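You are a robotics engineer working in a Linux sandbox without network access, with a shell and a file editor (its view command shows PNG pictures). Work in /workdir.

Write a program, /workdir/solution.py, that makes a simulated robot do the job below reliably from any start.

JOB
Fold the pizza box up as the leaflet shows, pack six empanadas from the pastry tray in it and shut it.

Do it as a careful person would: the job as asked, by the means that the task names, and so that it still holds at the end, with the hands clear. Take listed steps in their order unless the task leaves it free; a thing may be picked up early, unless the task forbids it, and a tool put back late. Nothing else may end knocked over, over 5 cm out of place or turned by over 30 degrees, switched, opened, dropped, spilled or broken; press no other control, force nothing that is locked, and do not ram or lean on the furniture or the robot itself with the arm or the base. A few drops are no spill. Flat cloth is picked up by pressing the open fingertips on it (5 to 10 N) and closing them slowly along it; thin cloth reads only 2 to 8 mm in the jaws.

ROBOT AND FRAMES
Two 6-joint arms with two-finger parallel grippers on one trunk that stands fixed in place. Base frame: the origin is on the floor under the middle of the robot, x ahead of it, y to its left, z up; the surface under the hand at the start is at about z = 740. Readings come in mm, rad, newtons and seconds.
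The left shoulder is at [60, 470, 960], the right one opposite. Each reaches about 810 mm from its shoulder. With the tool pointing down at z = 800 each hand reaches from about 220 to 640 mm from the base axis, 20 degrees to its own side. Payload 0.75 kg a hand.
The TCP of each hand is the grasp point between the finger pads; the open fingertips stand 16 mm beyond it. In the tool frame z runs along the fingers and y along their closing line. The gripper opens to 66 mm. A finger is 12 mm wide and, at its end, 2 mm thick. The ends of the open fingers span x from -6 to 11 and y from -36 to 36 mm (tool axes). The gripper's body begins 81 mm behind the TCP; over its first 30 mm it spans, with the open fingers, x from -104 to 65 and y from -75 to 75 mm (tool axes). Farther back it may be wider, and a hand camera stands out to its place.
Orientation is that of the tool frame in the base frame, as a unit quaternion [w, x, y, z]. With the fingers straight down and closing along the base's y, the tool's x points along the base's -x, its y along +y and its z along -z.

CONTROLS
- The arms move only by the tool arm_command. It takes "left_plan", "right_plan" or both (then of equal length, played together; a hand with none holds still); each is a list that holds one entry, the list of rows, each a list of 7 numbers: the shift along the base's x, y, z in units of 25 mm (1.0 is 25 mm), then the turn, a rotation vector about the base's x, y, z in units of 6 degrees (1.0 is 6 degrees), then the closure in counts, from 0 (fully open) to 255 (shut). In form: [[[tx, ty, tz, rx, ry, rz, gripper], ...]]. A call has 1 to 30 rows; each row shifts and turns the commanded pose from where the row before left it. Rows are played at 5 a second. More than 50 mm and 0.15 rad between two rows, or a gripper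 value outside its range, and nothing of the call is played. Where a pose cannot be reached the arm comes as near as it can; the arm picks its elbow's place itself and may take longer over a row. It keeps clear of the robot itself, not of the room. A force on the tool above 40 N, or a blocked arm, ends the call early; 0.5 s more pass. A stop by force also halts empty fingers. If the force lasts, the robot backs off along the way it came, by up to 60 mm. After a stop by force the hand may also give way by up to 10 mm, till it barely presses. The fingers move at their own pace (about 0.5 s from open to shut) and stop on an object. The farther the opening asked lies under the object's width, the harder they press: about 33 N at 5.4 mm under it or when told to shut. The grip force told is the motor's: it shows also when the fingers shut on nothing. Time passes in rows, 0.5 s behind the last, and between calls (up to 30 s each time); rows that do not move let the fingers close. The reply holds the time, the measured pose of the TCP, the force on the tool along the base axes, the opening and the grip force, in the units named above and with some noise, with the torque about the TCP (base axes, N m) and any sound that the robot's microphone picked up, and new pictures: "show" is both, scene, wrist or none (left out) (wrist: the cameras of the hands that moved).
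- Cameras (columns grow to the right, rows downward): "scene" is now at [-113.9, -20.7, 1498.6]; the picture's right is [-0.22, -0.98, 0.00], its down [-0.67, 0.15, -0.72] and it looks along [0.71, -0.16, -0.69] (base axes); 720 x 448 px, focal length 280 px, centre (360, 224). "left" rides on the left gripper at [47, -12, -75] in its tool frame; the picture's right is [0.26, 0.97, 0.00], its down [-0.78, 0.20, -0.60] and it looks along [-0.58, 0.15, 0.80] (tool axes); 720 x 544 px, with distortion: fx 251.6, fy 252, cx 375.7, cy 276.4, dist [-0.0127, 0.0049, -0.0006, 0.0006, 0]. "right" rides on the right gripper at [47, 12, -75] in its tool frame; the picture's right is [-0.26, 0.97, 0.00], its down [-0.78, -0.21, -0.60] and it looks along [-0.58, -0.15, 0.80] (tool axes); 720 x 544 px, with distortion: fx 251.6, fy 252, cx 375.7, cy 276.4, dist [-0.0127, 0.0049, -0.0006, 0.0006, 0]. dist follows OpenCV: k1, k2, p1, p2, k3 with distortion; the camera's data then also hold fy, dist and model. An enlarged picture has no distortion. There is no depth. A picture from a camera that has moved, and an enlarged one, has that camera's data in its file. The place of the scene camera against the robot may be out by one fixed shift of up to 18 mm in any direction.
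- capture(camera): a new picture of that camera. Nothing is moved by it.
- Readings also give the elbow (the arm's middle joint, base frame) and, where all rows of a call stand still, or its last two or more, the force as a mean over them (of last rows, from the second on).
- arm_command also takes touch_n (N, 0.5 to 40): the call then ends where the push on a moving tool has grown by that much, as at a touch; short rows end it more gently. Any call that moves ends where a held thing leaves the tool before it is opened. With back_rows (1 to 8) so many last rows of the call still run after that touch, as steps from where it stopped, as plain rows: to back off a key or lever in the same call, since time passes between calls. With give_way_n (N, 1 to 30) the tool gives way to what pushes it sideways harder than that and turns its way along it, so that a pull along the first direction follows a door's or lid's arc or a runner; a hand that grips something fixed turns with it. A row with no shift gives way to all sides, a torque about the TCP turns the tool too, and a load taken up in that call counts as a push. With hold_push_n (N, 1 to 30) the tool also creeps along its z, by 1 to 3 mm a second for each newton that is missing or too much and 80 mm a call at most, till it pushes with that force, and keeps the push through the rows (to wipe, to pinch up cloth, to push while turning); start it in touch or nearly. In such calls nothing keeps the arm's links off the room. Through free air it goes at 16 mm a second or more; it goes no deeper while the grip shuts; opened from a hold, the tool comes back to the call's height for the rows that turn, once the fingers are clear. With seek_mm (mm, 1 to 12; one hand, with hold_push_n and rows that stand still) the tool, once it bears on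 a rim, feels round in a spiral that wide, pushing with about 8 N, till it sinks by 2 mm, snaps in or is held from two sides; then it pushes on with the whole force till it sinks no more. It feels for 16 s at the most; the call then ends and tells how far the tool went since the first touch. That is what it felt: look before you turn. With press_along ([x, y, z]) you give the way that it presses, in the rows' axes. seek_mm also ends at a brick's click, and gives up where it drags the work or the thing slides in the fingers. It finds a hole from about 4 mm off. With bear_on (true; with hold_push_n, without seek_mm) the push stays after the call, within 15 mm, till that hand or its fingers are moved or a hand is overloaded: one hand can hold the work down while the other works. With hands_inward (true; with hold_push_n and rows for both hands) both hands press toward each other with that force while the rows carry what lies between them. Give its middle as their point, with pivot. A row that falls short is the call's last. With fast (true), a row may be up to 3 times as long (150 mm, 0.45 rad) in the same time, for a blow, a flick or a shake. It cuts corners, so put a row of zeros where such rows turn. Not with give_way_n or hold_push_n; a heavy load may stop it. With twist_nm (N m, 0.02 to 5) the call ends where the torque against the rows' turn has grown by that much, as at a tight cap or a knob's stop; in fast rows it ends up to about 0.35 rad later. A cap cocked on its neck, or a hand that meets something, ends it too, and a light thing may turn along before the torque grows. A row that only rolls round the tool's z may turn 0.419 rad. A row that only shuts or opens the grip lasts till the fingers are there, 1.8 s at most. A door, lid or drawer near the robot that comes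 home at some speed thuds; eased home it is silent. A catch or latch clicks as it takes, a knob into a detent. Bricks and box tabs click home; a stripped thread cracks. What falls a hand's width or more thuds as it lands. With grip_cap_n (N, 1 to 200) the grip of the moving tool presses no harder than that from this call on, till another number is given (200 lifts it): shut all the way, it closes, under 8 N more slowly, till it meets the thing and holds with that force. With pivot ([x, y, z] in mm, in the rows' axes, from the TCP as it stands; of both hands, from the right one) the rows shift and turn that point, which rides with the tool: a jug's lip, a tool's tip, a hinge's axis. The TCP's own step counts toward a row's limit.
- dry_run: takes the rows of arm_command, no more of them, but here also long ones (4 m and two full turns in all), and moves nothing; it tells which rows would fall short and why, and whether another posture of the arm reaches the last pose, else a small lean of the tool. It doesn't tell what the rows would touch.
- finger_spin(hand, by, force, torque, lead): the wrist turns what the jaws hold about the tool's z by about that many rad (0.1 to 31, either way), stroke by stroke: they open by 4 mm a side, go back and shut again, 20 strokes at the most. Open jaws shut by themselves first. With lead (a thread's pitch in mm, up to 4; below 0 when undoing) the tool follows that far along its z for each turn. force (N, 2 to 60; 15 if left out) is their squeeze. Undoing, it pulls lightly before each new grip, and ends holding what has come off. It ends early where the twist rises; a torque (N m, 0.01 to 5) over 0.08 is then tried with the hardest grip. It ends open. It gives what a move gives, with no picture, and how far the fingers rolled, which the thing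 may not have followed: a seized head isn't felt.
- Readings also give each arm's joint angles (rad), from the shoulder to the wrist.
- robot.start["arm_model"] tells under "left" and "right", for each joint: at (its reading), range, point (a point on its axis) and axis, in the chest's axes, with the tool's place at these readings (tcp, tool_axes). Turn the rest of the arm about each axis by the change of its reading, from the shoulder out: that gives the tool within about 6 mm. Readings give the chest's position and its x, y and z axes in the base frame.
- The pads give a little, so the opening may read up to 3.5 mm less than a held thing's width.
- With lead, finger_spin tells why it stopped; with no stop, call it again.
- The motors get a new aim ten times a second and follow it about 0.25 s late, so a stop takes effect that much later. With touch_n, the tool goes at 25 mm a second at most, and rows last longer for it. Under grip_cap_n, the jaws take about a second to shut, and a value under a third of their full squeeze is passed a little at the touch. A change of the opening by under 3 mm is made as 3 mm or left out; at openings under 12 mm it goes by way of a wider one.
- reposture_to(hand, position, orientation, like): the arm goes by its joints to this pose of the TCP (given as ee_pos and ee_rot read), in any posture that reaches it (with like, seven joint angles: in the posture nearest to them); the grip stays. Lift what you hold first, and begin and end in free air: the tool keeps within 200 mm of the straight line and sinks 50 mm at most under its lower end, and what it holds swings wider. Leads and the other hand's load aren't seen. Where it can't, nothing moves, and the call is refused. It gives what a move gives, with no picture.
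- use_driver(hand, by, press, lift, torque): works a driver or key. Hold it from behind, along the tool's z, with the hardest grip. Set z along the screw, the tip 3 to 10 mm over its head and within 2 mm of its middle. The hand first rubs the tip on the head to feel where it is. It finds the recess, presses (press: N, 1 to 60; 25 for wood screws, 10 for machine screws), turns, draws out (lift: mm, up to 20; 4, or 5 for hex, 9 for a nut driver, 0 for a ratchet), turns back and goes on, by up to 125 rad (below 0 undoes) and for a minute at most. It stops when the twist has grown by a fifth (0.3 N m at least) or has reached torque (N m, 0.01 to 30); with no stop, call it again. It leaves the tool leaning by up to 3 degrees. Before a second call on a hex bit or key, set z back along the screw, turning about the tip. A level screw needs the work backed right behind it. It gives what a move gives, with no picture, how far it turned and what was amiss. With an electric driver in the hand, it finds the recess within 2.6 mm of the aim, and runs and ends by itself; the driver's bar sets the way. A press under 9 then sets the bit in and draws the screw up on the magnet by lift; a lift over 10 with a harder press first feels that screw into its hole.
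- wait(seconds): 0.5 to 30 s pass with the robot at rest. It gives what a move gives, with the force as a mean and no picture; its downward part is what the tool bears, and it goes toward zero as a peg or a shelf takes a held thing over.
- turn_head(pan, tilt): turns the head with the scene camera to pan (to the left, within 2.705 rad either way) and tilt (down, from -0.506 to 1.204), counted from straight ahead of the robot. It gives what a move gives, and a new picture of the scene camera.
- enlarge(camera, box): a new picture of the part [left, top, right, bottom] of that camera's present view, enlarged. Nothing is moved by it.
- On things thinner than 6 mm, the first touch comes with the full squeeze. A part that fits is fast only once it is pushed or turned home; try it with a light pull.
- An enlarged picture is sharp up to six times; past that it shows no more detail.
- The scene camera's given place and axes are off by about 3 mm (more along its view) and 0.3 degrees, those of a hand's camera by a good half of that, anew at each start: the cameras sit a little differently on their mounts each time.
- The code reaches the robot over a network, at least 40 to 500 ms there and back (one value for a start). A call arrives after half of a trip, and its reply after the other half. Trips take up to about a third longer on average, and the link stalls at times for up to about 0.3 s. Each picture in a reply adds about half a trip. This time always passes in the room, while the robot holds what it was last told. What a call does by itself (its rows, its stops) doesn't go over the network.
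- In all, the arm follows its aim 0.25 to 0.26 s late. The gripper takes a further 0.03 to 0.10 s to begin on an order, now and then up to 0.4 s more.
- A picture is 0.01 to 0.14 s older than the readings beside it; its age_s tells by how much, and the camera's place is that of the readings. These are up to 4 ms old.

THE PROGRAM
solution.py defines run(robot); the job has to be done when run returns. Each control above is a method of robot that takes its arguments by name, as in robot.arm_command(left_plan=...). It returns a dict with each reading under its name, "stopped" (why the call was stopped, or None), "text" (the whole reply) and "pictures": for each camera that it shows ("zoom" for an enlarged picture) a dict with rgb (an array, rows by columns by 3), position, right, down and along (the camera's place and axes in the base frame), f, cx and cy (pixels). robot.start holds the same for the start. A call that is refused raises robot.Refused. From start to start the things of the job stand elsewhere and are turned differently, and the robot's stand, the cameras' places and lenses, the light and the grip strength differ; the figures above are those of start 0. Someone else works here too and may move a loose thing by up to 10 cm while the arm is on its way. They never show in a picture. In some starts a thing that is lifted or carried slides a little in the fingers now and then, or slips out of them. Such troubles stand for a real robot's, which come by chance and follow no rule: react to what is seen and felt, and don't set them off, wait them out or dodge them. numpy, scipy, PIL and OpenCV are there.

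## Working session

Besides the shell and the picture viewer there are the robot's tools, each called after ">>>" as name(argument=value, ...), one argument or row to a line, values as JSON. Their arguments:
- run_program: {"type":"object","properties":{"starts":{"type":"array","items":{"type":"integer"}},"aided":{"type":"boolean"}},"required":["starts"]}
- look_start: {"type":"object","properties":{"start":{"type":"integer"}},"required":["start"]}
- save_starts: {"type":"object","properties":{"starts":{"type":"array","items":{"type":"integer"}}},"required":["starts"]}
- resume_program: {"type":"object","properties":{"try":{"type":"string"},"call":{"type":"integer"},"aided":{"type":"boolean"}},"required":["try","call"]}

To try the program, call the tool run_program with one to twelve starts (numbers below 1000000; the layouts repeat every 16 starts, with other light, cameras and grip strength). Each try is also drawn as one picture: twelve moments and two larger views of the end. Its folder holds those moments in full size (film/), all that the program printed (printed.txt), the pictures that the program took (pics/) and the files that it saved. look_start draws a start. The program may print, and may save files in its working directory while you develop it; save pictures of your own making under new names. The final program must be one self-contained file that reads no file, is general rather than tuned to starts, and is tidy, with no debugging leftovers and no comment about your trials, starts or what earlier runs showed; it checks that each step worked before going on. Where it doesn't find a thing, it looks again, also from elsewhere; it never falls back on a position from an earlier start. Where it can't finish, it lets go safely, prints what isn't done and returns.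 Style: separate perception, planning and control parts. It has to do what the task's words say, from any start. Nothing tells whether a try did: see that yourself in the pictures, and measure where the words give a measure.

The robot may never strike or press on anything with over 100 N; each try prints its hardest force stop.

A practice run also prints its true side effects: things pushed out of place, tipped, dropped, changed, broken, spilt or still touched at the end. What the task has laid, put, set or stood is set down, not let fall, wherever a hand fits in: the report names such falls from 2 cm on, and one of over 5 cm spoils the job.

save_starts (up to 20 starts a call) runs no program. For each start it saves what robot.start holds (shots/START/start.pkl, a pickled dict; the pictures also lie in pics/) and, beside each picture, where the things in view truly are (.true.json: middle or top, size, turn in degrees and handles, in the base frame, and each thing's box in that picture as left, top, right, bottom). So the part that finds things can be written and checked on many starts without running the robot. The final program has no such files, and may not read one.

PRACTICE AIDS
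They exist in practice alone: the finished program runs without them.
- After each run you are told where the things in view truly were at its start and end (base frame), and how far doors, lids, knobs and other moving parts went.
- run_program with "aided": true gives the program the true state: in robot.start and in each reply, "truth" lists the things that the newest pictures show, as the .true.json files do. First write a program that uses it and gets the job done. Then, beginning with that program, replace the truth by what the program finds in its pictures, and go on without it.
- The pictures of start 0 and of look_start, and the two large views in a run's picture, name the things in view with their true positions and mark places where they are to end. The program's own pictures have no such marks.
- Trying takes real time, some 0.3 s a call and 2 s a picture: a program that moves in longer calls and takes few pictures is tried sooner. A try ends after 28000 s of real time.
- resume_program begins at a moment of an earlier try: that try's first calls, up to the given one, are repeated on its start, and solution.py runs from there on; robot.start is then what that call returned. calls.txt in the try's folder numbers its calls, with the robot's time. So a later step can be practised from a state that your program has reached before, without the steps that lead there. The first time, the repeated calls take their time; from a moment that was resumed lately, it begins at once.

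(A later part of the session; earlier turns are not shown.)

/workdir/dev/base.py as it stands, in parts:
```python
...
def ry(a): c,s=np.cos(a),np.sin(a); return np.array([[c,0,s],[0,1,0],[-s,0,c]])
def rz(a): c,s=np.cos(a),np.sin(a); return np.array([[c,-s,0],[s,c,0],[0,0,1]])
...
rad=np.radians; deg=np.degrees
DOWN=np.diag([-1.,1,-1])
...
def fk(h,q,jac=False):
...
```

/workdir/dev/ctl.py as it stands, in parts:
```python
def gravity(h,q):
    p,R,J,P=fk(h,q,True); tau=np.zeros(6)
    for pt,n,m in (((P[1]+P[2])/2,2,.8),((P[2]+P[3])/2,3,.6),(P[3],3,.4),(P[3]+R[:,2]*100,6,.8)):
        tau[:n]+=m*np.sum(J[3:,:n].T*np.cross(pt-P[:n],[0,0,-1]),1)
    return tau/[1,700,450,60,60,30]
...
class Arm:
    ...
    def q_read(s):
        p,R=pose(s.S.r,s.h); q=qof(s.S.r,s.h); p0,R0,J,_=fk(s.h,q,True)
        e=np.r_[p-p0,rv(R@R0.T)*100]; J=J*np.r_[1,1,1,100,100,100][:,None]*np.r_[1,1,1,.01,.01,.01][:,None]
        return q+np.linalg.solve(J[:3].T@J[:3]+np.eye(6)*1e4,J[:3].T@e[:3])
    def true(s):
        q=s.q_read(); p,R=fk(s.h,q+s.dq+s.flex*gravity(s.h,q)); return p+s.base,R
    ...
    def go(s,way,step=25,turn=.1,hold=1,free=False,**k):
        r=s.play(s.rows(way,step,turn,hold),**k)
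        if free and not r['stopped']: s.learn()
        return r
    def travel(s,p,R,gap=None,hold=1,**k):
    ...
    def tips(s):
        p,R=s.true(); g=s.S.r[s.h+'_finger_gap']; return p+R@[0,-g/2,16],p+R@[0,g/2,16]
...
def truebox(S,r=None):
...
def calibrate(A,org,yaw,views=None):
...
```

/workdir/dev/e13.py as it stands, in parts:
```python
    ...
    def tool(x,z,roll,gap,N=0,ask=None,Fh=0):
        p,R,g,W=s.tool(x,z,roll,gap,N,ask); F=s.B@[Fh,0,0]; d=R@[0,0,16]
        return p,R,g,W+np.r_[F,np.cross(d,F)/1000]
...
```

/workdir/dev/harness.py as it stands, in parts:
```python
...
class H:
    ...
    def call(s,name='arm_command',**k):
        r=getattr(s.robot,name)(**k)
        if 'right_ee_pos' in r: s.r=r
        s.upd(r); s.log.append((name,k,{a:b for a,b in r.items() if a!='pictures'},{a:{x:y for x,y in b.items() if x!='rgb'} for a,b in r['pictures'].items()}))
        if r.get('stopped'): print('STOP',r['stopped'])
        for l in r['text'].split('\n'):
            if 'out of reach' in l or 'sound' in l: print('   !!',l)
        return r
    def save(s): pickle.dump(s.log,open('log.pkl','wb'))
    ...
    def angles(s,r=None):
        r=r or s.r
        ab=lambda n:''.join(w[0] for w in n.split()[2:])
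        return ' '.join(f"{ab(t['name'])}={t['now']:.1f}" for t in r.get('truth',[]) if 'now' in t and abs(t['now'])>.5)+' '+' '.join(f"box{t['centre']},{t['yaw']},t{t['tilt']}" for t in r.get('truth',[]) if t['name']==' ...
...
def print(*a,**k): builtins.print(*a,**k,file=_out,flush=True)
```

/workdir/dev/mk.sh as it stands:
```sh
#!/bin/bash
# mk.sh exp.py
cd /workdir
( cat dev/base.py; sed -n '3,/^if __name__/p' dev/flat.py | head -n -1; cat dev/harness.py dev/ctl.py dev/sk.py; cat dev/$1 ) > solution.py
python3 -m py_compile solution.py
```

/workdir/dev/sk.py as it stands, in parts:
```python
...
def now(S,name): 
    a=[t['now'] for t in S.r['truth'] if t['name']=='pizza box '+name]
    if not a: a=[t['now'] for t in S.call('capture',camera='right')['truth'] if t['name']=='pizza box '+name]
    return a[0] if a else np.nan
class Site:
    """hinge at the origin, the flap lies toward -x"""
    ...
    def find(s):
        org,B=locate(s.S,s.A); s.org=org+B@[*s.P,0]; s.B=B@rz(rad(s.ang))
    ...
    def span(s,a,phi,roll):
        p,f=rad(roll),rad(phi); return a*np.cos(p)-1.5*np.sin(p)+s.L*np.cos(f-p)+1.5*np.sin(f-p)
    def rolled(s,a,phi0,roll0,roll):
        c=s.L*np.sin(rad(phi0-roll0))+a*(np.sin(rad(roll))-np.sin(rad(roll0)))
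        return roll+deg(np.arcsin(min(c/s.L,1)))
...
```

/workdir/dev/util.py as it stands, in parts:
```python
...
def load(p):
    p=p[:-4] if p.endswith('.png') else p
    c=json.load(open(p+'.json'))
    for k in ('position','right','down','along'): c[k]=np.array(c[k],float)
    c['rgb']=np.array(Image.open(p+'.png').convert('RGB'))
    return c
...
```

```bash
cd /workdir; cat > dev/e14.py <<'E'
def ang(S,name):
    if name=='wall top': return now(S,name)+now(S,'inner wall')
    return now(S,name)
def probe(S,A,name,P,an,L,sA,N,cap,a,rmax=30,strokes=3):
    print('---',name,'N',N,'cap',cap,'a',a); phi0=0
    for k in range(strokes):
        s=Site(S,A,name,P,an,L,sA); tool=s.tool
        def rep(n):
            t=s.tips(); r=S.r; ro=np.arctan2(t[1][2]-t[0][2],t[0][0]-t[1][0]); f=ang(S,name); th=rad(f)-ro
            dep=L*np.sin(th)-1.5*np.cos(th)-t[0][0]*np.sin(ro)-1.5*np.cos(ro)-(t[0][2]-s.z)
            print(f" {n} A {t[0][0]:.1f},{t[0][2]-s.z:.1f} r {deg(ro):.1f} phi {f:.1f} d {dep:.1f} g {r['right_finger_gap']} n {r['right_finger_force']} F",(s.B.T@r['right_force']).round()[[0,2]],end=' |')
            return f
        r0=-2.4 if phi0<12 else 0; g=s.span(a,phi0,r0); g0=min(66,g+4)
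        if k==0: A.travel(*s.tool(a,70,r0,g0)[:3])
        A.go([s.tool(a,12,r0,g0)],free=True); A.go([s.tool(a,5,r0,g0)],free=True)
        A.go([s.tool(a,0,r0,g0),s.tool(a,0,r0,g0,12)],step=3,hold=1); s.z=s.tips()[0][2]
        A.go([tool(a,0,r0,g0,N),tool(a,0,r0,g,N,g-6)],hold=4,grip_cap_n=cap); rep('shut')
        if not S.r['stopped']:
            way=[]
            for r in np.linspace(r0,rmax,9)[1:]:
                g=s.span(a,s.rolled(a,phi0,r0,r),r); way.append(tool(a,0,r,g,N,g-9))
            A.go(way,hold=0); rep('roll')
        if not S.r['stopped']:
            g=S.r['right_finger_gap']; rb=rmax-17
            A.go([tool(a,0,rb,g,N,g-3),tool(a,0,rb,66,N*.7)],hold=1)
            A.go([tool(a,0,rb,66),tool(a,15,rb,66)],hold=0)
        A.go([s.tool(a,70,0,66)],grip_cap_n=200,show='wrist'); phi0=ang(S,name)
        o=s.org; s.find(); print(' set',round(phi0,1),'shift',(s.B.T@(s.org-o))[:2].round())
        if phi0>35: break
def run(robot):
    S=H(robot); h='right'; A=Arm(S,h,np.zeros(13)); org,yaw=truebox(S)
    calibrate(A,org,yaw)
    for args in (('right side',(-126.5,30),0,49.5,-1,20,10,3),('left side',(126.5,60),180,49.5,1,20,10,3),
                 ('right lid wing',(-122,-270),0,40.3,-1,20,10,3),('lid flap',(-40,-374),90,41.2,1,20,10,3),('wall top',(0,160.9),-90,53.6,-1,20,10,1,40)):
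        try: probe(S,A,*args)
        except RuntimeError as e: print(e); break
    S.save()
E
bash dev/mk.sh e14.py
```

```text
(no output)
```

>>> run_program(
  starts=[3],
  aided=true,
)

```text
start 3: the program ran to its end; ended at 231 s after 162 calls; force stops 0; side effects: none; picture: runs/024_start3/film.png
truly, at the start (base frame, mm): pizza box middle [447.0, -328.0, 741.0], turned -178.0 degrees; empanada middle [448.0, 58.0, 758.0], turned -75.0 degrees; pizza box inside top [447.0, -330.0, 743.0], turned -178.0 degrees; empanada middle [367.0, 41.0, 758.0], turned -81.0 degrees; empanada middle [529.0, 75.0, 758.0], turned -82.0 degrees; empanada middle [506.0, 189.0, 758.0], turned -76.0 degrees; empanada middle [343.0, 155.0, 758.0], turned -74.0 degrees; empanada middle [424.0, 172.0, 758.0], turned -80.0 degrees; pastry tray middle [437.0, 115.0, 746.0], turned -78.0 degrees; pizza box right front ear middle [291.0, -197.0, 741.0], turned to 0.0 degrees (shut 90.0, open 0.0); pizza box wall top middle [440.0, -164.0, 741.0], turned to -0.0 degrees (shut 90.0, open 0.0); pizza box inner wall middle [439.0, -137.0, 741.0], turned to 0.0 degrees (shut 90.0, open 0.0); pizza box front wall middle [442.0, -192.0, 741.0], turned to -0.0 degrees (shut 90.0, open 0.0); pizza box right side middle [296.0, -334.0, 741.0], turned to 0.0 degrees (shut 90.0, open 0.0); pizza box left front ear middle [592.0, -185.0, 741.0], turned to 0.0 degrees (shut 90.0, open 0.0); pizza box right back ear middle [302.0, -470.0, 741.0], turned to 0.0 degrees (shut 90.0, open 0.0)
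truly, at the end (base frame, mm): pizza box middle [456.0, -340.0, 742.0], turned 179.0 degrees; empanada middle [448.0, 58.0, 758.0], turned -75.0 degrees; pizza box inside top [456.0, -342.0, 743.0], turned 179.0 degrees; empanada middle [367.0, 41.0, 758.0], turned -81.0 degrees; empanada middle [529.0, 75.0, 758.0], turned -82.0 degrees; empanada middle [506.0, 189.0, 758.0], turned -76.0 degrees; empanada middle [343.0, 155.0, 758.0], turned -74.0 degrees; empanada middle [424.0, 172.0, 758.0], turned -80.0 degrees; pizza box inner wall middle [459.0, -150.0, 750.0], turned to -0.4 degrees (shut 90.0, open 0.0); pizza box wall top middle [459.0, -176.0, 743.0], turned to 16.8 degrees (shut 90.0, open 0.0); pizza box front wall middle [458.0, -204.0, 742.0], turned to -0.0 degrees (shut 90.0, open 0.0); pizza box right front ear middle [309.0, -200.0, 749.0], turned to -0.0 degrees (shut 90.0, open 0.0); pizza box left front ear middle [608.0, -205.0, 751.0], turned to 0.0 degrees (shut 90.0, open 0.0); pizza box right side middle [306.0, -338.0, 749.0], turned to 18.7 degrees (shut 90.0, open 0.0); pizza box left side middle [606.0, -342.0, 751.0], turned to 21.9 degrees (shut 90.0, open 0.0); pastry tray middle [437.0, 115.0, 746.0], turned -78.0 degrees
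truly, parts that move: pizza box right front ear turns from 90 (shut) to 0 (open) degrees: 0 at the start, 0 to 0 on the way, -0 at the end; pizza box wall top turns from 90 (shut) to 0 (open) degrees: -0 at the start, -0 to 42.1 on the way, 16.8 at the end; pizza box inner wall turns from 90 (shut) to 0 (open) degrees: 0 at the start, -0.4 to 14.9 on the way, -0.4 at the end; pizza box front wall turns from 90 (shut) to 0 (open) degrees: -0 at the start, -0.1 to 0.1 on the way, -0 at the end; pizza box right side turns from 90 (shut) to 0 (open) degrees: 0 at the start, 0 to 44.2 on the way, 18.7 at the end; pizza box left front ear turns from 90 (shut) to 0 (open) degrees: 0 at the start, 0 to 0 on the way, 0 at the end; pizza box right back ear turns from 90 (shut) to 0 (open) degrees: 0 at the start, 0 to 0 on the way, 0 at the end; pizza box left side turns from 90 (shut) to 0 (open) degrees: 0 at the start, 0 to 47.1 on the way, 21.9 at the end
```

```bash
cd /workdir; cat $(ls -d runs/* | tail -1)/out.txt | cut -c1-220
```

```text
cal 6 [ 0.73  0.02  0.01 -4.24  0.04 -3.67 -0.52  6.86  0.17  0.03 -0.1   0.24  0.06  2.07  0.77 -2.14] rms 0.62
--- right side N 20 cap 10 a 3
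 shut A 2.4,-0.3 r -2.5 phi 0.2 d -0.3 g 51.4 n 11.2 F [-2. 26.] | roll A 0.1,0.2 r 29.5 phi 2.4 d -25.5 g 41.6 n 0.1 F [-2. 13.] | set 2.4 shift [1. 0.]
 shut A 0.3,-0.2 r -2.3 phi 2.7 d 1.6 g 50.0 n 9.7 F [-2. 15.] | roll A -0.9,0.6 r 29.9 phi 35.8 d 2.1 g 47.1 n 7.5 F [-6. 18.] | set 10.8 shift [5. 1.]
 shut A -0.2,0.1 r -2.0 phi 10.8 d 7.9 g 49.6 n 9.4 F [-2. 15.] | roll A -1.3,0.6 r 30.4 phi 44.2 d 9.2 g 46.1 n 7.9 F [-8. 19.] | set 18.8 shift [ 2. -0.]
--- left side N 20 cap 10 a 3
 shut A 2.9,-0.0 r -2.2 phi 0.3 d -0.7 g 54.0 n 8.8 F [-11.  17.] | roll A 3.2,1.1 r 29.2 phi 5.5 d -25.2 g 42.5 n 0.1 F [-4. 18.] | set 5.5 shift [ 3. -0.]
 shut A 2.8,0.0 r -2.1 phi 6.1 d 4.2 g 53.1 n 8.5 F [-8. 20.] | roll A 3.8,1.3 r 30.1 phi 42.0 d 4.2 g 50.7 n 8.2 F [-8. 17.] | set 17.2 shift [4. 0.]
 shut A 3.7,0.1 r 0.3 phi 17.6 d 11.6 g 52.2 n 9.0 F [-11.  16.] | roll A 3.0,1.4 r 30.4 phi 47.1 d 8.6 g 45.6 n 4.6 F [-8. 12.] | set 22.0 shift [6. 4.]
--- right lid wing N 20 cap 10 a 3
 shut A 0.4,-0.1 r -2.2 phi 0.1 d -1.2 g 44.3 n 8.5 F [-3. 17.] | roll A -1.7,0.4 r 30.0 phi 0.0 d -22.3 g 32.0 n 0.1 F [-4. 12.] | set 0.2 shift [ 5. -1.]
 shut A -0.4,0.0 r -2.0 phi 0.5 d -1.3 g 44.3 n 9.1 F [-1. 21.] | roll A -3.3,0.6 r 29.8 phi 0.0 d -21.6 g 32.5 n 0.1 F [-1. 17.] | set 0.2 shift [-1. -0.]
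 shut A 1.8,-0.3 r -2.4 phi 0.3 d -0.7 g 45.4 n 9.0 F [-6. 18.] | roll A 0.0,0.3 r 29.3 phi 3.1 d -20.8 g 34.6 n 0.0 F [-3. 14.] | set 3.1 shift [3. 0.]
--- lid flap N 20 cap 10 a 3
 shut A 3.5,-0.4 r -1.9 phi 0.5 d -0.8 g 43.2 n 8.3 F [-5. 18.] | roll A 4.1,0.8 r 29.7 phi 0.1 d -25.8 g 33.5 n 0.0 F [ 2. 18.] | set 0.1 shift [ 3. -3.]
 shut A 2.1,-0.3 r -2.0 phi 0.6 d -0.8 g 42.4 n 9.2 F [-1. 19.] | roll A 1.4,0.9 r 29.5 phi 0.1 d -24.5 g 33.5 n 0.0 F [ 2. 15.] | set 0.1 shift [-1.  5.]
 shut A 2.0,-0.4 r -2.0 phi 0.5 d -0.8 g 42.0 n 9.0 F [-4. 20.] | roll A 1.8,0.8 r 29.6 phi 0.1 d -24.5 g 32.9 n 0.0 F [ 1. 18.] | set 0.1 shift [ 3. -0.]
--- wall top N 20 cap 10 a 1
 shut A 1.8,-0.2 r -1.9 phi 1.0 d -0.1 g 55.5 n 8.5 F [-6. 15.] | roll A 0.7,0.5 r 39.6 phi 44.0 d 0.6 g 50.2 n 5.7 F [-5. 16.] | set 8.3 shift [ 6. -2.]
 shut A 0.7,-0.1 r -2.4 phi 8.6 d 7.3 g 54.5 n 9.0 F [-4. 19.] | roll A -0.5,0.5 r 39.4 phi 52.1 d 9.0 g 49.8 n 8.9 F [-5. 18.] | set 15.1 shift [ 2. -1.]
 shut A 2.1,-0.0 r 0.0 phi 15.4 d 11.3 g 53.4 n 8.8 F [-2. 20.] | roll A -0.1,0.6 r 39.6 phi 57.0 d 12.9 g 48.1 n 8.5 F [ 0. 19.] | set 16.4 shift [0. 0.]
```

```bash
cd /workdir; cat > dev/sk.py <<'E'
TABLE=740.
def now(S,name):
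    a=[t['now'] for t in S.r['truth'] if t['name']=='pizza box '+name]
    if not a: a=[t['now'] for t in S.call('capture',camera='right')['truth'] if t['name']=='pizza box '+name]
    return a[0] if a else S.T[name]['now']
def ckpt(S,A,tag,**more):
    d={k:v for k,v in A.__dict__.items() if k!='S'}
    pickle.dump((d,more),open(f'ck_{tag}.pkl','wb')); print('CKPT',tag,'t',S.r['time_s'],'calls',len(S.log)); S.save()
def restore(robot,path):
    S=H(robot); A=Arm(S,'right',np.zeros(13)); d,more=pickle.load(open(path,'rb')); A.__dict__.update(d); return S,A,more
class Site:
    """hinge at the origin, the flap lies toward -x"""
    def __init__(s,S,A,P,ang,L,sA):
        s.S,s.A,s.P,s.ang,s.L,s.sA=S,A,P,ang,L,sA; s.z=3.; s.find()
    def find(s):
        org,yaw=truebox(s.S); B=rz(rad(yaw)); s.org=org+B@[*s.P,0]; s.B=B@rz(rad(s.ang))
    def tool(s,x,z,roll,gap,N=0,ask=None):
        R=s.B@ry(rad(roll))@rz(rad(-90*s.sA))@DOWN
        d=R@[0,s.sA*gap/2,16]; F=np.array([0,0,-N*1.])
        return s.org+s.B@[x,0,s.z+z]-d,R,gap if ask is None else ask,np.r_[F,np.cross(d,F)/1000]
    def tips(s): return [s.B.T@(t-s.org) for t in s.A.tips()][::-s.sA]
    def rep(s,n):
        t=s.tips(); r=s.S.r
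        print(f" {n} A {t[0][0]:.1f},{t[0][2]-s.z:.1f} r {deg(np.arctan2(t[1][2]-t[0][2],t[0][0]-t[1][0])):.1f} g {r['right_finger_gap']} n {r['right_finger_force']} F",(s.B.T@r['right_force']).round()[[0,2]],'q5',int(deg(s.A.q[4])),s.S.angles().split('box')[0],end='|')
    def span(s,a,phi,roll):
        p,f=rad(roll),rad(phi); return a*np.cos(p)-1.5*np.sin(p)+s.L*np.cos(f-p)+1.5*np.sin(f-p)
    def rolled(s,a,phi0,roll0,roll):
        c=s.L*np.sin(rad(phi0-roll0))+a*(np.sin(rad(roll))-np.sin(rad(roll0)))
        return roll+deg(np.arcsin(min(c/s.L,.985)))
    def stroke(s,phi0,target,cap,N=21,rmax=45,amax=30,first=False):
        A=s.A; tool=s.tool; r0=-2.8 if phi0<8 else -1
        a=min(amax,62-s.span(0,phi0,r0))
        if s.rolled(a,phi0,r0,rmax)>target:
            r1=max(target-78,20); 
            if s.rolled(a,phi0,r0,r1)>target: a=max(8,s.L*(np.sin(rad(target-r1))-np.sin(rad(min(phi0-r0,78))))/(np.sin(rad(r1))-np.sin(rad(r0))))
            else:
                while s.rolled(a,phi0,r0,r1)<target: r1+=.5
        else: r1=rmax
        g=s.span(a,phi0,r0); g0=min(66,g+(4 if phi0<30 else 6))
        if first: A.travel(*tool(a,75,r0,g0)[:3])
        else: A.go([tool(a,75,r0,g0)],hold=0)
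        A.go([tool(a,8,r0,g0)],free=True)
        A.go([tool(a,0,r0,g0),tool(a,0,r0,g0,12)],step=4,hold=1); s.z=s.tips()[0][2]
        A.go([tool(a,0,r0,g0,N),tool(a,0,r0,g,N,g-(6 if phi0<50 else 3))],hold=4,grip_cap_n=cap); print(f' a={a:.0f} r1={r1:.0f}',end=''); s.rep('shut')
        if not s.S.r['stopped']:
            way=[]; rs=np.linspace(r0,r1,13)[1:]; ph=np.array([s.rolled(a,phi0,r0,r) for r in rs])
            if r1<rmax: ph+=(target-ph[-1])*np.linspace(0,1,12)
            for r,f in zip(rs,ph):
                g=s.span(a,f,r); way.append(tool(a,0,r,g,N,g-np.interp(f-r,[50,75],[9,4])))
            A.go(way,hold=1); print(f' aim {ph[-1]:.0f}',end=''); s.rep('roll')
        if not s.S.r['stopped']:
            rb=r1-20; g=min(66,s.span(a,ph[-1]-22,rb)); g1=min(66,g+12)
            A.go([tool(a,0,rb,g,N,g-2),tool(a,0,rb,g1,N*.6),tool(a,0,rb,g1),tool(a,8,rb,g1),tool(a,8,min(rb,10),min(66,g1+8))],hold=0)
        A.go([tool(a,75,0,min(66,A.gap+6))],grip_cap_n=200,show='wrist')
def fold(S,A,name,P,ang,L,sA,cap,goal,back,extra=0,**k):
    s=Site(S,A,P,ang,L,sA); print('---',name); phi=now(S,name)
    for i in range(8):
        if phi>goal-3: break
        s.stroke(phi,goal+back+extra,cap,first=i==0,**k); phi=now(S,name); o=s.org; s.find(); print(' SET',phi,'shift',(s.B.T@(s.org-o))[:2].round())
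def ear(S,A,name,sx,sy,over,flip,N=4):
    org,yaw=truebox(S); B=rz(rad(yaw)); Hh=org+B@[126.5*sx,108.2*sy,0]; print('---',name)
    def tool(th,z,gap,N=0):
        Q=B@rz(rad(th*sx*sy)); return Hh+Q@[0,30*sy,z+16],Q@rz(rad(90*flip))@DOWN,gap,np.r_[0,0,-N,0,0,0]
    A.travel(*tool(0,75,26)[:3]); A.go([tool(0,60,26)],free=True); A.go([tool(0,20,26)],free=True)
    A.go([tool(0,20,0)],hold=3,grip_cap_n=15); print(S.angles())
    A.go([tool(t,20,0,N) for t in np.linspace(0,over,16)],turn=.14); print(S.angles(),S.r['right_force'])
    A.go([tool(over-22,20,0),tool(over-22,20,22)],turn=.14,hold=1,grip_cap_n=200); A.go([tool(over-22,75,22)],show='wrist'); print(S.angles())
E
cat > dev/e15.py <<'E'
def run(robot):
    S=H(robot); h='right'; A=Arm(S,h,np.zeros(13)); org,yaw=truebox(S)
    calibrate(A,org,yaw); ckpt(S,A,'cal')
    fold(S,A,'right side',(-126.5,10),0,49.5,-1,11,89,24)
    fold(S,A,'left side',(126.5,60),180,49.5,1,11,89,24)
    ckpt(S,A,'sides')
    ear(S,A,'right front ear',-1,1,115,1)
    ear(S,A,'right back ear',-1,-1,115,-1)
    S.save()
E
bash dev/mk.sh e15.py
```

```text
(no output)
```

>>> run_program(
  starts=[3],
  aided=true,
)

```text
start 3: the program crashed; ended at 133 s after 73 calls; force stops 0; side effects: none; picture: runs/025_start3/film.png
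truly, at the start (base frame, mm): pizza box middle [447.0, -328.0, 741.0], turned -178.0 degrees; empanada middle [448.0, 58.0, 758.0], turned -75.0 degrees; pizza box inside top [447.0, -330.0, 743.0], turned -178.0 degrees; empanada middle [367.0, 41.0, 758.0], turned -81.0 degrees; empanada middle [529.0, 75.0, 758.0], turned -82.0 degrees; empanada middle [506.0, 189.0, 758.0], turned -76.0 degrees; empanada middle [343.0, 155.0, 758.0], turned -74.0 degrees; empanada middle [424.0, 172.0, 758.0], turned -80.0 degrees; pastry tray middle [437.0, 115.0, 746.0], turned -78.0 degrees; pizza box right front ear middle [291.0, -197.0, 741.0], turned to 0.0 degrees (shut 90.0, open 0.0); pizza box wall top middle [440.0, -164.0, 741.0], turned to -0.0 degrees (shut 90.0, open 0.0); pizza box inner wall middle [439.0, -137.0, 741.0], turned to 0.0 degrees (shut 90.0, open 0.0); pizza box front wall middle [442.0, -192.0, 741.0], turned to -0.0 degrees (shut 90.0, open 0.0); pizza box right side middle [296.0, -334.0, 741.0], turned to 0.0 degrees (shut 90.0, open 0.0); pizza box left front ear middle [592.0, -185.0, 741.0], turned to 0.0 degrees (shut 90.0, open 0.0); pizza box right back ear middle [302.0, -470.0, 741.0], turned to 0.0 degrees (shut 90.0, open 0.0)
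truly, at the end (base frame, mm): pizza box middle [469.0, -320.0, 742.0], turned -179.0 degrees; empanada middle [448.0, 58.0, 758.0], turned -75.0 degrees; pizza box inside top [469.0, -322.0, 743.0], turned -179.0 degrees; empanada middle [367.0, 41.0, 758.0], turned -81.0 degrees; empanada middle [529.0, 75.0, 758.0], turned -82.0 degrees; empanada middle [506.0, 189.0, 758.0], turned -76.0 degrees; empanada middle [343.0, 155.0, 758.0], turned -74.0 degrees; empanada middle [424.0, 172.0, 758.0], turned -80.0 degrees; pizza box right side middle [331.0, -322.0, 764.0], turned to 63.2 degrees (shut 90.0, open 0.0); pizza box right front ear middle [329.0, -185.0, 763.0], turned to 0.0 degrees (shut 90.0, open 0.0); pizza box right back ear middle [333.0, -458.0, 763.0], turned to 0.0 degrees (shut 90.0, open 0.0); pizza box front wall middle [467.0, -184.0, 742.0], turned to 0.1 degrees (shut 90.0, open 0.0); pizza box back wall middle [471.0, -456.0, 742.0], turned to -0.0 degrees (shut 90.0, open 0.0); pizza box wall top middle [466.0, -156.0, 742.0], turned to -0.0 degrees (shut 90.0, open 0.0); pizza box inner wall middle [466.0, -128.0, 742.0], turned to -0.0 degrees (shut 90.0, open 0.0); pizza box right lid wing middle [332.0, -593.0, 742.0], turned to 0.0 degrees (shut 90.0, open 0.0)
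truly, parts that move: pizza box right front ear turns from 90 (shut) to 0 (open) degrees: 0 at the start, 0 to 0 on the way, 0 at the end; pizza box wall top turns from 90 (shut) to 0 (open) degrees: -0 at the start, -0 to -0 on the way, -0 at the end; pizza box inner wall turns from 90 (shut) to 0 (open) degrees: 0 at the start, 0 to 0 on the way, -0 at the end; pizza box front wall turns from 90 (shut) to 0 (open) degrees: -0 at the start, -0 to 0.1 on the way, 0.1 at the end; pizza box right side turns from 90 (shut) to 0 (open) degrees: 0 at the start, 0 to 115 on the way, 63.2 at the end; pizza box left front ear turns from 90 (shut) to 0 (open) degrees: 0 at the start, 0 to 0 on the way, 0 at the end; pizza box right back ear turns from 90 (shut) to 0 (open) degrees: 0 at the start, 0 to 0 on the way, 0 at the end; pizza box left side turns from 90 (shut) to 0 (open) degrees: 0 at the start, 0 to 0 on the way, 0 at the end
Traceback (most recent call last):
  File "solution.py", line 327, in run
    fold(S,A,'left side',(126.5,60),180,49.5,1,11,89,24)
    ~~~~^^^^^^^^^^^^^^^^^^^^^^^^^^^^^^^^^^^^^^^^^^^^^^^^
  File "solution.py", line 314, in fold
    s.stroke(phi,goal+back+extra,cap,first=i==0,**k); phi=now(S,name); o=s.org; s.find(); print(' SET',phi,'shift',(s.B.T@(s.org-o))[:2].round())
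    ~~~~~~~~^^^^^^^^^^^^^^^^^^^^^^^^^^^^^^^^^^^^^^^^
  File "solution.py", line 295, in stroke
    if first: A.travel(*tool(a,75,r0,g0)[:3])
              ~~~~~~~~^^^^^^^^^^^^^^^^^^^^^^^
  File "solution.py", line 212, in travel
    q0=s.joints(*s.goal); q1=s.joints(p,R); gap=s.gap if gap is None else gap; n=2
                             ~~~~~~~~^^^^^
  File "solution.py", line 177, in joints
    if not qs: raise RuntimeError(f'out of reach {p} {ik(s.h,p-s.base,R)}')
               ^^^^^^^^^^^^^^^^^^^^^^^^^^^^^^^^^^^^^^^^^^^^^^^^^^^^^^^^^^^^
RuntimeError: out of reach [ 615.52 -257.55  832.37] None
```

```bash
cd /workdir; d=$(ls -d runs/* | tail -1); cat $d/out.txt | cut -c1-260; tail -3 $d/printed.txt
```

```text
cal 6 [ 0.77  0.05  0.02 -4.23  0.07 -3.59 -0.72  6.43  0.31  0.03 -0.17  0.2   0.01  1.9   0.78 -1.93] rms 0.54
CKPT cal t 21.4 calls 7
--- right side
 a=12 r1=45 shut A 9.6,-0.4 r -2.5 g 59.0 n 6.3 F [-9. 33.] q5 22  |STOP stopped in row 13 (right hand): the held thing left the tool; the commanded pose is now the measured one
 aim 59 roll A 6.3,0.6 r 46.0 g 45.6 n 0.1 F [2. 9.] q5 83 rs=23.3 | SET 23.3 shift [ 7. -0.]
 a=16 r1=45 shut A 14.6,-0.2 r -0.8 g 59.0 n 6.3 F [-3. 28.] q5 25 rs=23.6 | aim 85 roll A 8.8,1.0 r 45.8 g 42.5 n 9.0 F [-12.  23.] q5 84 rs=77.9 | SET 37.4 shift [6. 1.]
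 a=22 r1=44 shut A 18.1,0.1 r -0.9 g 57.2 n 2.8 F [-2. 20.] q5 27 rs=37.7 | aim 113 roll A 18.3,0.6 r 43.4 g 27.5 n 0.1 F [-6. 18.] q5 84 rs=115.0 | SET 57.8 shift [1. 3.]
 a=10 r1=35 shut A 7.1,-0.2 r -1.0 g 34.4 n 0.1 F [-4. 20.] q5 27 rs=57.7 | aim 113 roll A 6.2,0.3 r 34.8 g 13.4 n 0.1 F [-8. 21.] q5 73 rs=112.3 | SET 59.9 shift [3. 1.]
 a=9 r1=35 shut A 5.7,0.1 r -0.6 g 30.2 n 0.0 F [-8. 24.] q5 27 rs=59.8 | aim 113 roll A 6.1,0.5 r 35.4 g 11.6 n 0.0 F [-9. 21.] q5 73 rs=113.5 | SET 61.5 shift [4. 2.]
 a=8 r1=35 shut A 5.8,-0.1 r -1.1 g 29.1 n 1.2 F [-3. 21.] q5 28 rs=61.5 | aim 113 roll A 5.7,0.3 r 34.8 g 13.3 n 0.0 F [-7. 22.] q5 74 rs=112.1 | SET 62.4 shift [0. 2.]
 a=8 r1=35 shut A 5.4,-0.1 r -1.2 g 28.7 n 0.6 F [-4. 17.] q5 28 rs=62.4 | aim 113 roll A 5.1,0.5 r 34.7 g 13.0 n 0.1 F [-6. 20.] q5 74 rs=112.4 | SET 63.2 shift [0. 0.]
 a=8 r1=35 shut A 2.9,-0.1 r -0.5 g 28.2 n 0.0 F [-1. 21.] q5 28 rs=63.1 | aim 113 roll A 2.7,0.2 r 35.9 g 13.8 n 0.0 F [-9. 22.] q5 74 rs=110.3 | SET 63.2 shift [1. 3.]
--- left side
    if not qs: raise RuntimeError(f'out of reach {p} {ik(s.h,p-s.base,R)}')
               ^^^^^^^^^^^^^^^^^^^^^^^^^^^^^^^^^^^^^^^^^^^^^^^^^^^^^^^^^^^^
RuntimeError: out of reach [ 615.52 -257.55  832.37] None
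```

```bash
cd /workdir; tail -3 runs/025_start3/calls.txt | cut -c1-200; cat > dev/e16.py <<'E'
def run(robot):
    S,A,_=restore(robot,'/workdir/runs/025_start3/ck_cal.pkl'); h='right'
    A.q=A.q_read(); A.cmd=fk(h,A.q-SAG*gravity(h,A.q)); A.goal=A.true(); A.bias=(np.zeros(3),np.eye(3)); A.gap=S.r['right_finger_gap']
    name='right side'
    for target,wait in ((130,0),(130,20),(150,0),(175,0),(175,15)):
        s=Site(S,A,(-126.5,10),0,49.5,-1); tool=s.tool; phi0=now(S,name); N=20
        a=min(48,61-s.span(0,min(phi0,90),0)); g=s.span(a,min(phi0,90),0); g0=min(66,g+5)
        A.go([tool(a,75,0,g0)],free=True); A.go([tool(a,8,0,g0)],free=True)
        A.go([tool(a,0,0,g0),tool(a,0,0,g0,12)],step=4,hold=1); s.z=s.tips()[0][2]
        way=[tool(a,0,0,g0,N)]
        for t in np.linspace(0,1,14):
            r=42*t; f=min(phi0,88)+(130-min(phi0,88))*t; g=s.span(a,f,r); way.append(tool(a,0,r,g,N,g-2))
        A.go(way,hold=1,grip_cap_n=200); print('a',a,end=''); s.rep('130'); print()
        d=a*np.sin(rad(42))+1; g1=g
        def push(f,r,g,off=0):
            f=rad(f); b=np.array([-d*np.cos(f)-(1.5+off)*np.sin(f),d*np.sin(f)-(1.5+off)*np.cos(f)-1.5])
            return tool(b[0]+g*np.cos(rad(r)),b[1]-g*np.sin(rad(r)),r,g)
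        A.go([push(130,30,g1+4),push(135,15,40)],hold=2,step=8); s.rep('B only'); print()
        for f in (150,165,175):
            if f<=target and not S.r['stopped']: A.go([push(f,8 if f<160 else 2,42)],hold=2,step=4); s.rep(f); print()
        if wait: S.call('wait',seconds=wait)
        A.go([push(f,0,50) for f in np.linspace(min(target,150),100,4)]+[push(85,0,60)],hold=0,step=8)
        A.go([tool(a,80,0,66)],show='wrist'); print('TARGET',target,wait,'SET',now(S,name))
    S.call('wait',seconds=30); print(now(S,name))
    S.save()
E
bash dev/mk.sh e16.py
```

```text
71 132.8 s capture
72 132.9 s capture
73 133.1 s capture
```

>>> resume_program(
  try="025_start3",
  call=72,
  aided=true,
)

```text
start 3: the program crashed; ended at 220 s after 41 calls; force stops 0; side effects: emp box is still touched; picture: runs/026_start3/film.png
truly, at the start (base frame, mm): pizza box middle [447.0, -328.0, 741.0], turned -178.0 degrees; empanada middle [448.0, 58.0, 758.0], turned -75.0 degrees; pizza box inside top [447.0, -330.0, 743.0], turned -178.0 degrees; empanada middle [367.0, 41.0, 758.0], turned -81.0 degrees; empanada middle [529.0, 75.0, 758.0], turned -82.0 degrees; empanada middle [506.0, 189.0, 758.0], turned -76.0 degrees; empanada middle [343.0, 155.0, 758.0], turned -74.0 degrees; empanada middle [424.0, 172.0, 758.0], turned -80.0 degrees; pastry tray middle [437.0, 115.0, 746.0], turned -78.0 degrees; pizza box right front ear middle [291.0, -197.0, 741.0], turned to 0.0 degrees (shut 90.0, open 0.0); pizza box wall top middle [440.0, -164.0, 741.0], turned to -0.0 degrees (shut 90.0, open 0.0); pizza box inner wall middle [439.0, -137.0, 741.0], turned to 0.0 degrees (shut 90.0, open 0.0); pizza box front wall middle [442.0, -192.0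, 741.0], turned to -0.0 degrees (shut 90.0, open 0.0); pizza box right side middle [296.0, -334.0, 741.0], turned to 0.0 degrees (shut 90.0, open 0.0); pizza box left front ear middle [592.0, -185.0, 741.0], turned to 0.0 degrees (shut 90.0, open 0.0); pizza box right back ear middle [302.0, -470.0, 741.0], turned to 0.0 degrees (shut 90.0, open 0.0)
truly, at the end (base frame, mm): pizza box middle [586.0, -326.0, 741.0], turned 173.0 degrees; empanada middle [448.0, 58.0, 758.0], turned -75.0 degrees; pizza box inside top [586.0, -328.0, 743.0], turned 173.0 degrees; empanada middle [367.0, 41.0, 758.0], turned -81.0 degrees; empanada middle [529.0, 75.0, 758.0], turned -82.0 degrees; empanada middle [506.0, 189.0, 758.0], turned -76.0 degrees; empanada middle [343.0, 155.0, 758.0], turned -74.0 degrees; empanada middle [424.0, 172.0, 758.0], turned -80.0 degrees; pizza box right side middle [455.0, -309.0, 765.0], turned to 75.9 degrees (shut 90.0, open 0.0); pizza box right front ear middle [472.0, -173.0, 765.0], turned to -0.0 degrees (shut 90.0, open 0.0); pizza box right back ear middle [438.0, -444.0, 765.0], turned to 0.0 degrees (shut 90.0, open 0.0); pizza box front wall middle [604.0, -191.0, 742.0], turned to 0.0 degrees (shut 90.0, open 0.0); pizza box back wall middle [569.0, -461.0, 741.0], turned to 0.0 degrees (shut 90.0, open 0.0); pizza box wall top middle [607.0, -163.0, 742.0], turned to -0.0 degrees (shut 90.0, open 0.0); pizza box inner wall middle [611.0, -136.0, 742.0], turned to 0.0 degrees (shut 90.0, open 0.0); pizza box left side middle [736.0, -345.0, 742.0], turned to 0.0 degrees (shut 90.0, open 0.0)
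truly, parts that move: pizza box right front ear turns from 90 (shut) to 0 (open) degrees: 0 at the start, 0 to 0 on the way, -0 at the end; pizza box wall top turns from 90 (shut) to 0 (open) degrees: -0 at the start, -0 to -0 on the way, -0 at the end; pizza box inner wall turns from 90 (shut) to 0 (open) degrees: 0 at the start, 0 to 0 on the way, 0 at the end; pizza box front wall turns from 90 (shut) to 0 (open) degrees: -0 at the start, -0 to 0.1 on the way, 0 at the end; pizza box right side turns from 90 (shut) to 0 (open) degrees: 0 at the start, 0 to 133.3 on the way, 75.9 at the end; pizza box left front ear turns from 90 (shut) to 0 (open) degrees: 0 at the start, 0 to 0 on the way, 0 at the end; pizza box right back ear turns from 90 (shut) to 0 (open) degrees: 0 at the start, 0 to 0 on the way, 0 at the end; pizza box left side turns from 90 (shut) to 0 (open) degrees: 0 at the start, 0 to 0 on the way, 0 at the end
Traceback (most recent call last):
  File "solution.py", line 335, in run
    A.go(way,hold=1,grip_cap_n=200); print('a',a,end=''); s.rep('130'); print()
    ~~~~^^^^^^^^^^^^^^^^^^^^^^^^^^^
  File "solution.py", line 208, in go
    r=s.play(s.rows(way,step,turn,hold),**k)
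             ~~~~~~^^^^^^^^^^^^^^^^^^^^
  File "solution.py", line 193, in rows
    for i in range(1,n+1): rows.append(s.row(s.joints(p0+d*i/n,mat(a*i/n)@R0),g0+(g-g0)*i/n,W0+(W-W0)*i/n))
                                             ~~~~~~~~^^^^^^^^^^^^^^^^^^^^^^^^
  File "solution.py", line 177, in joints
    if not qs: raise RuntimeError(f'out of reach {p} {ik(s.h,p-s.base,R)}')
               ^^^^^^^^^^^^^^^^^^^^^^^^^^^^^^^^^^^^^^^^^^^^^^^^^^^^^^^^^^^^
RuntimeError: out of reach [ 503.72 -305.27  768.96] [ 0.25  1.19  0.7   0.24  1.89 -1.2 ]
```

```bash
cd /workdir; d=$(ls -d runs/* | tail -1); cat $d/out.txt | cut -c1-200; tail -3 $d/printed.txt
```

```text
a 37.34268300819498 130 A 32.6,0.7 r 42.4 g 26.3 n 0.0 F [-12.  22.] q5 87 rs=130.1 |
 B only A 57.0,8.6 r 15.0 g 40.1 n 0.5 F [ 5. -2.] q5 56 rs=75.5 |
TARGET 130 0 SET 68.7
a 41.62152725020925 130 A 39.0,0.3 r 41.7 g 29.8 n 0.1 F [-9. 21.] q5 93 rs=133.3 |
 B only A 57.2,9.8 r 14.9 g 40.9 n 0.4 F [ 4. -2.] q5 61 rs=96.1 |
TARGET 130 20 SET 72.4
a 44.60290440616359 130 A 42.5,0.4 r 42.2 g 32.1 n 0.1 F [-9. 20.] q5 97 rs=132.8 |
 B only A 58.6,10.9 r 15.2 g 39.6 n 0.8 F [ 5. -2.] q5 64 rs=97.1 |
 150 A 67.9,8.5 r 8.2 g 42.9 n 0.8 F [ 4. -2.] q5 55 rs=91.4 |
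TARGET 150 0 SET 74.6
a 46.40882907805179 130 A 44.1,0.1 r 42.2 g 32.9 n 0.1 F [-11.  22.] q5 103 rs=131.7 |
 B only A 59.8,13.6 r 15.0 g 41.8 n 1.2 F [4. 0.] q5 68 rs=108.1 |
 150 A 67.6,10.8 r 8.2 g 41.6 n 0.6 F [ 4. -0.] q5 59 rs=97.3 |
 165 A 71.4,6.9 r 2.2 g 41.6 n 1.0 F [ 4. -1.] q5 50 rs=90.4 |
 175 A 72.9,1.2 r 1.8 g 41.4 n 0.7 F [-5.  3.] q5 50 rs=85.0 |
TARGET 175 0 SET 75.9
    if not qs: raise RuntimeError(f'out of reach {p} {ik(s.h,p-s.base,R)}')
               ^^^^^^^^^^^^^^^^^^^^^^^^^^^^^^^^^^^^^^^^^^^^^^^^^^^^^^^^^^^^
RuntimeError: out of reach [ 503.72 -305.27  768.96] [ 0.25  1.19  0.7   0.24  1.89 -1.2 ]
```

```bash
cd /workdir; cat >> dev/sk.py <<'E'
def rejoin(robot,path):
    S,A,m=restore(robot,path); h=A.h
    A.q=A.q_read(); A.cmd=fk(h,A.q-SAG*gravity(h,A.q)); A.goal=A.true(); A.bias=(np.zeros(3),np.eye(3)); A.gap=S.r[h+'_finger_gap']; A.W=np.zeros(6); A.load=np.zeros(6)
    return S,A,m
E
cat > dev/e17.py <<'E'
def run(robot):
    S,A,_=rejoin(robot,'/workdir/runs/025_start3/ck_cal.pkl'); h='right'
    name='right side'
    s=Site(S,A,(-126.5,10),0,49.5,-1); tool=s.tool
    def T(): print(' T',(s.B.T@S.r['right_ft_torque'])[1].round(2))
    a=10; A.go([tool(a,75,0,45)],free=True); A.go([tool(a,8,0,45)],free=True)
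    A.go([tool(a,0,0,45),tool(a,0,0,45,12)],step=4,hold=1); s.z=s.tips()[0][2]
    for g in (30,25,20,15,11):
        A.go([tool(a,0,0,g,15)],hold=3); s.rep(g); T()
    A.go([tool(a,0,0,45,12),tool(a,0,0,45),tool(a,75,0,50)])
    for target,wait in ((150,0),(162,0),(162,15)):
        s.find(); phi0=now(S,name); N=18
        a=min(44,61-s.span(0,min(phi0,90),0)); g=s.span(a,min(phi0,90),0); g0=min(66,g+5)
        A.go([tool(a,75,0,g0)],free=True); A.go([tool(a,8,0,g0)],free=True)
        A.go([tool(a,0,0,g0),tool(a,0,0,g0,12)],step=4,hold=1); s.z=s.tips()[0][2]
        def pose_at(f,r,over=2):
            if f-r<=90: g=s.span(a,f,r); return tool(a,0,r,g,N,g-over)
            th=rad(f-r); d=a*np.sin(rad(r))/np.sin(th); g=a*np.cos(rad(r))+d*np.cos(th)+.5
            p,R,k,W=tool(a,0,r,g,N*np.interp(f,[135,160],[1,.5]),g-over-2)
            F=np.array([0,0,.35/d*1000*np.cos(rad(f))]); arm=R@[0,-s.sA*g/2,16]
            return p,R,k,W+np.r_[F,np.cross(arm,F)/1000]
        way=[tool(a,0,0,g0,N)]+[pose_at(min(phi0,88)+(132-min(phi0,88))*t,45*t) for t in np.linspace(0,1,12)]
        A.go(way,hold=1,grip_cap_n=200); print('a',a,end=''); s.rep('132'); T()
        for f in (140,150,156,162):
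            if f<=target and not S.r['stopped']: A.go([pose_at(f,45)],hold=2); s.rep(f); T()
        if wait: S.call('wait',seconds=wait)
        A.go([pose_at(135,45),pose_at(115,30,0),pose_at(95,12,0),tool(a,0,5,min(66,a+20),10),tool(a,0,5,min(66,a+20))],hold=0)
        A.go([tool(a,80,0,66)],show='wrist'); print('TARGET',target,wait,'SET',now(S,name),S.angles())
    S.call('wait',seconds=30); print(now(S,name))
    S.save()
E
bash dev/mk.sh e17.py
```

```text
(no output)
```

>>> resume_program(
  try="025_start3",
  call=72,
  aided=true,
)

```text
start 3: the program ran to its end; ended at 241 s after 39 calls; force stops 0; side effects: none; picture: runs/027_start3/film.png
truly, at the start (base frame, mm): pizza box middle [447.0, -328.0, 741.0], turned -178.0 degrees; empanada middle [448.0, 58.0, 758.0], turned -75.0 degrees; pizza box inside top [447.0, -330.0, 743.0], turned -178.0 degrees; empanada middle [367.0, 41.0, 758.0], turned -81.0 degrees; empanada middle [529.0, 75.0, 758.0], turned -82.0 degrees; empanada middle [506.0, 189.0, 758.0], turned -76.0 degrees; empanada middle [343.0, 155.0, 758.0], turned -74.0 degrees; empanada middle [424.0, 172.0, 758.0], turned -80.0 degrees; pastry tray middle [437.0, 115.0, 746.0], turned -78.0 degrees; pizza box right front ear middle [291.0, -197.0, 741.0], turned to 0.0 degrees (shut 90.0, open 0.0); pizza box wall top middle [440.0, -164.0, 741.0], turned to -0.0 degrees (shut 90.0, open 0.0); pizza box inner wall middle [439.0, -137.0, 741.0], turned to 0.0 degrees (shut 90.0, open 0.0); pizza box front wall middle [442.0, -192.0, 741.0], turned to -0.0 degrees (shut 90.0, open 0.0); pizza box right side middle [296.0, -334.0, 741.0], turned to 0.0 degrees (shut 90.0, open 0.0); pizza box left front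 ear middle [592.0, -185.0, 741.0], turned to 0.0 degrees (shut 90.0, open 0.0); pizza box right back ear middle [302.0, -470.0, 741.0], turned to 0.0 degrees (shut 90.0, open 0.0)
truly, at the end (base frame, mm): pizza box middle [493.0, -313.0, 742.0], turned 180.0 degrees; empanada middle [448.0, 58.0, 758.0], turned -75.0 degrees; pizza box inside top [493.0, -315.0, 743.0], turned 180.0 degrees; empanada middle [367.0, 41.0, 758.0], turned -81.0 degrees; empanada middle [529.0, 75.0, 758.0], turned -82.0 degrees; empanada middle [506.0, 189.0, 758.0], turned -76.0 degrees; empanada middle [343.0, 155.0, 758.0], turned -74.0 degrees; empanada middle [424.0, 172.0, 758.0], turned -80.0 degrees; pizza box right side middle [368.0, -313.0, 766.0], turned to 94.7 degrees (shut 90.0, open 0.0); pizza box right front ear middle [350.0, -182.0, 767.0], turned to -39.9 degrees (shut 90.0, open 0.0); pizza box right back ear middle [350.0, -442.0, 767.0], turned to -39.9 degrees (shut 90.0, open 0.0); pizza box front wall middle [493.0, -177.0, 742.0], turned to 0.1 degrees (shut 90.0, open 0.0); pizza box back wall middle [492.0, -450.0, 741.0], turned to -0.0 degrees (shut 90.0, open 0.0); pizza box wall top middle [494.0, -149.0, 742.0], turned to -0.0 degrees (shut 90.0, open 0.0); pizza box inner wall middle [494.0, -122.0, 742.0], turned to -0.0 degrees (shut 90.0, open 0.0); pizza box left side middle [644.0, -314.0, 742.0], turned to 0.0 degrees (shut 90.0, open 0.0)
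truly, parts that move: pizza box right front ear turns from 90 (shut) to 0 (open) degrees: 0 at the start, -70.9 to 0 on the way, -39.9 at the end; pizza box wall top turns from 90 (shut) to 0 (open) degrees: -0 at the start, -0 to -0 on the way, -0 at the end; pizza box inner wall turns from 90 (shut) to 0 (open) degrees: 0 at the start, 0 to 0 on the way, -0 at the end; pizza box front wall turns from 90 (shut) to 0 (open) degrees: -0 at the start, -0 to 0.1 on the way, 0.1 at the end; pizza box right side turns from 90 (shut) to 0 (open) degrees: 0 at the start, 0 to 158.4 on the way, 94.7 at the end; pizza box left front ear turns from 90 (shut) to 0 (open) degrees: 0 at the start, 0 to 0 on the way, 0 at the end; pizza box right back ear turns from 90 (shut) to 0 (open) degrees: 0 at the start, -70.8 to 0 on the way, -39.9 at the end; pizza box back wall turns from 90 (shut) to 0 (open) degrees: -0 at the start, -0 to -0 on the way, -0 at the end
```

```bash
cd /workdir; d=$(ls -d runs/* | tail -1); cat $d/out.txt | cut -c1-200; tail -3 $d/printed.txt
```

```text
 30 A 4.1,0.0 r 0.7 g 28.2 n 0.1 F [-9. 20.] q5 30 rs=63.1 | T -0.24
 25 A 3.8,-0.1 r 0.7 g 24.2 n 0.0 F [-10.  20.] q5 30 rs=66.2 | T -0.3
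 20 A 4.0,-0.1 r 0.7 g 19.2 n 0.0 F [-10.  20.] q5 30 rs=72.2 | T -0.29
 15 A 4.0,-0.1 r 0.6 g 14.1 n 0.2 F [-11.  24.] q5 31 rs=78.2 | T -0.25
 11 A 4.2,0.0 r 0.6 g 10.2 n 0.1 F [-11.  20.] q5 31 rs=82.8 | T -0.24
a 37.34268300819498 132 A 32.8,0.5 r 45.6 g 25.6 n 0.1 F [-10.  20.] q5 92 rs=134.0 | T -0.19
STOP stopped in row 4 (right hand): the held thing left the tool; the commanded pose is now the measured one
 140 A 32.5,0.8 r 45.6 g 21.9 n 3.0 F [-1.  8.] q5 92 rs=139.2 rfe=-12.5 rbe=-12.5 | T -0.0
TARGET 150 0 SET 77.4 rs=77.4 rfe=-2.6 rbe=-2.7 box[479.0, -317.0, 742.0],180.0,t0
a 44 132 A 40.3,0.4 r 45.3 g 29.8 n 0.1 F [-9. 21.] q5 93 rs=134.0 rfe=-2.7 rbe=-2.7 | T -0.21
STOP stopped in row 3 (right hand): the held thing left the tool; the commanded pose is now the measured one
 140 A 40.1,0.3 r 45.1 g 22.1 n 16.1 F [-0.  3.] q5 93 rs=147.1 rfe=-28.4 rbe=-28.3 | T -0.08
TARGET 162 0 SET 81.5 rs=81.5 rfe=-9.4 rbe=-9.4 box[482.0, -316.0, 742.0],180.0,t0
a 44 132 A 40.4,0.7 r 45.0 g 30.2 n 0.1 F [-8. 17.] q5 94 rs=133.7 rfe=-9.4 rbe=-9.4 | T -0.19
 140 A 39.5,0.4 r 45.3 g 24.0 n 0.0 F [-10.  25.] q5 94 rs=142.6 rfe=-20.3 rbe=-20.3 | T 0.25
 150 A 38.6,0.6 r 46.1 g 20.7 n 5.8 F [-14.  24.] q5 94 rs=146.9 rfe=-28.1 rbe=-28.0 | T 0.06
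 156 A 39.1,1.6 r 45.8 g 18.5 n 8.4 F [-9. 18.] q5 94 rs=148.5 rfe=-30.2 rbe=-30.7 | T 0.56
 162 A 39.4,2.1 r 46.1 g 16.5 n 9.6 F [-13.  22.] q5 94 rs=150.4 rfe=-36.0 rbe=-36.5 | T 0.41
TARGET 162 15 SET 94.7 rs=94.7 rfe=-39.9 rbe=-39.9 box[493.0, -313.0, 742.0],180.0,t0
94.7
```

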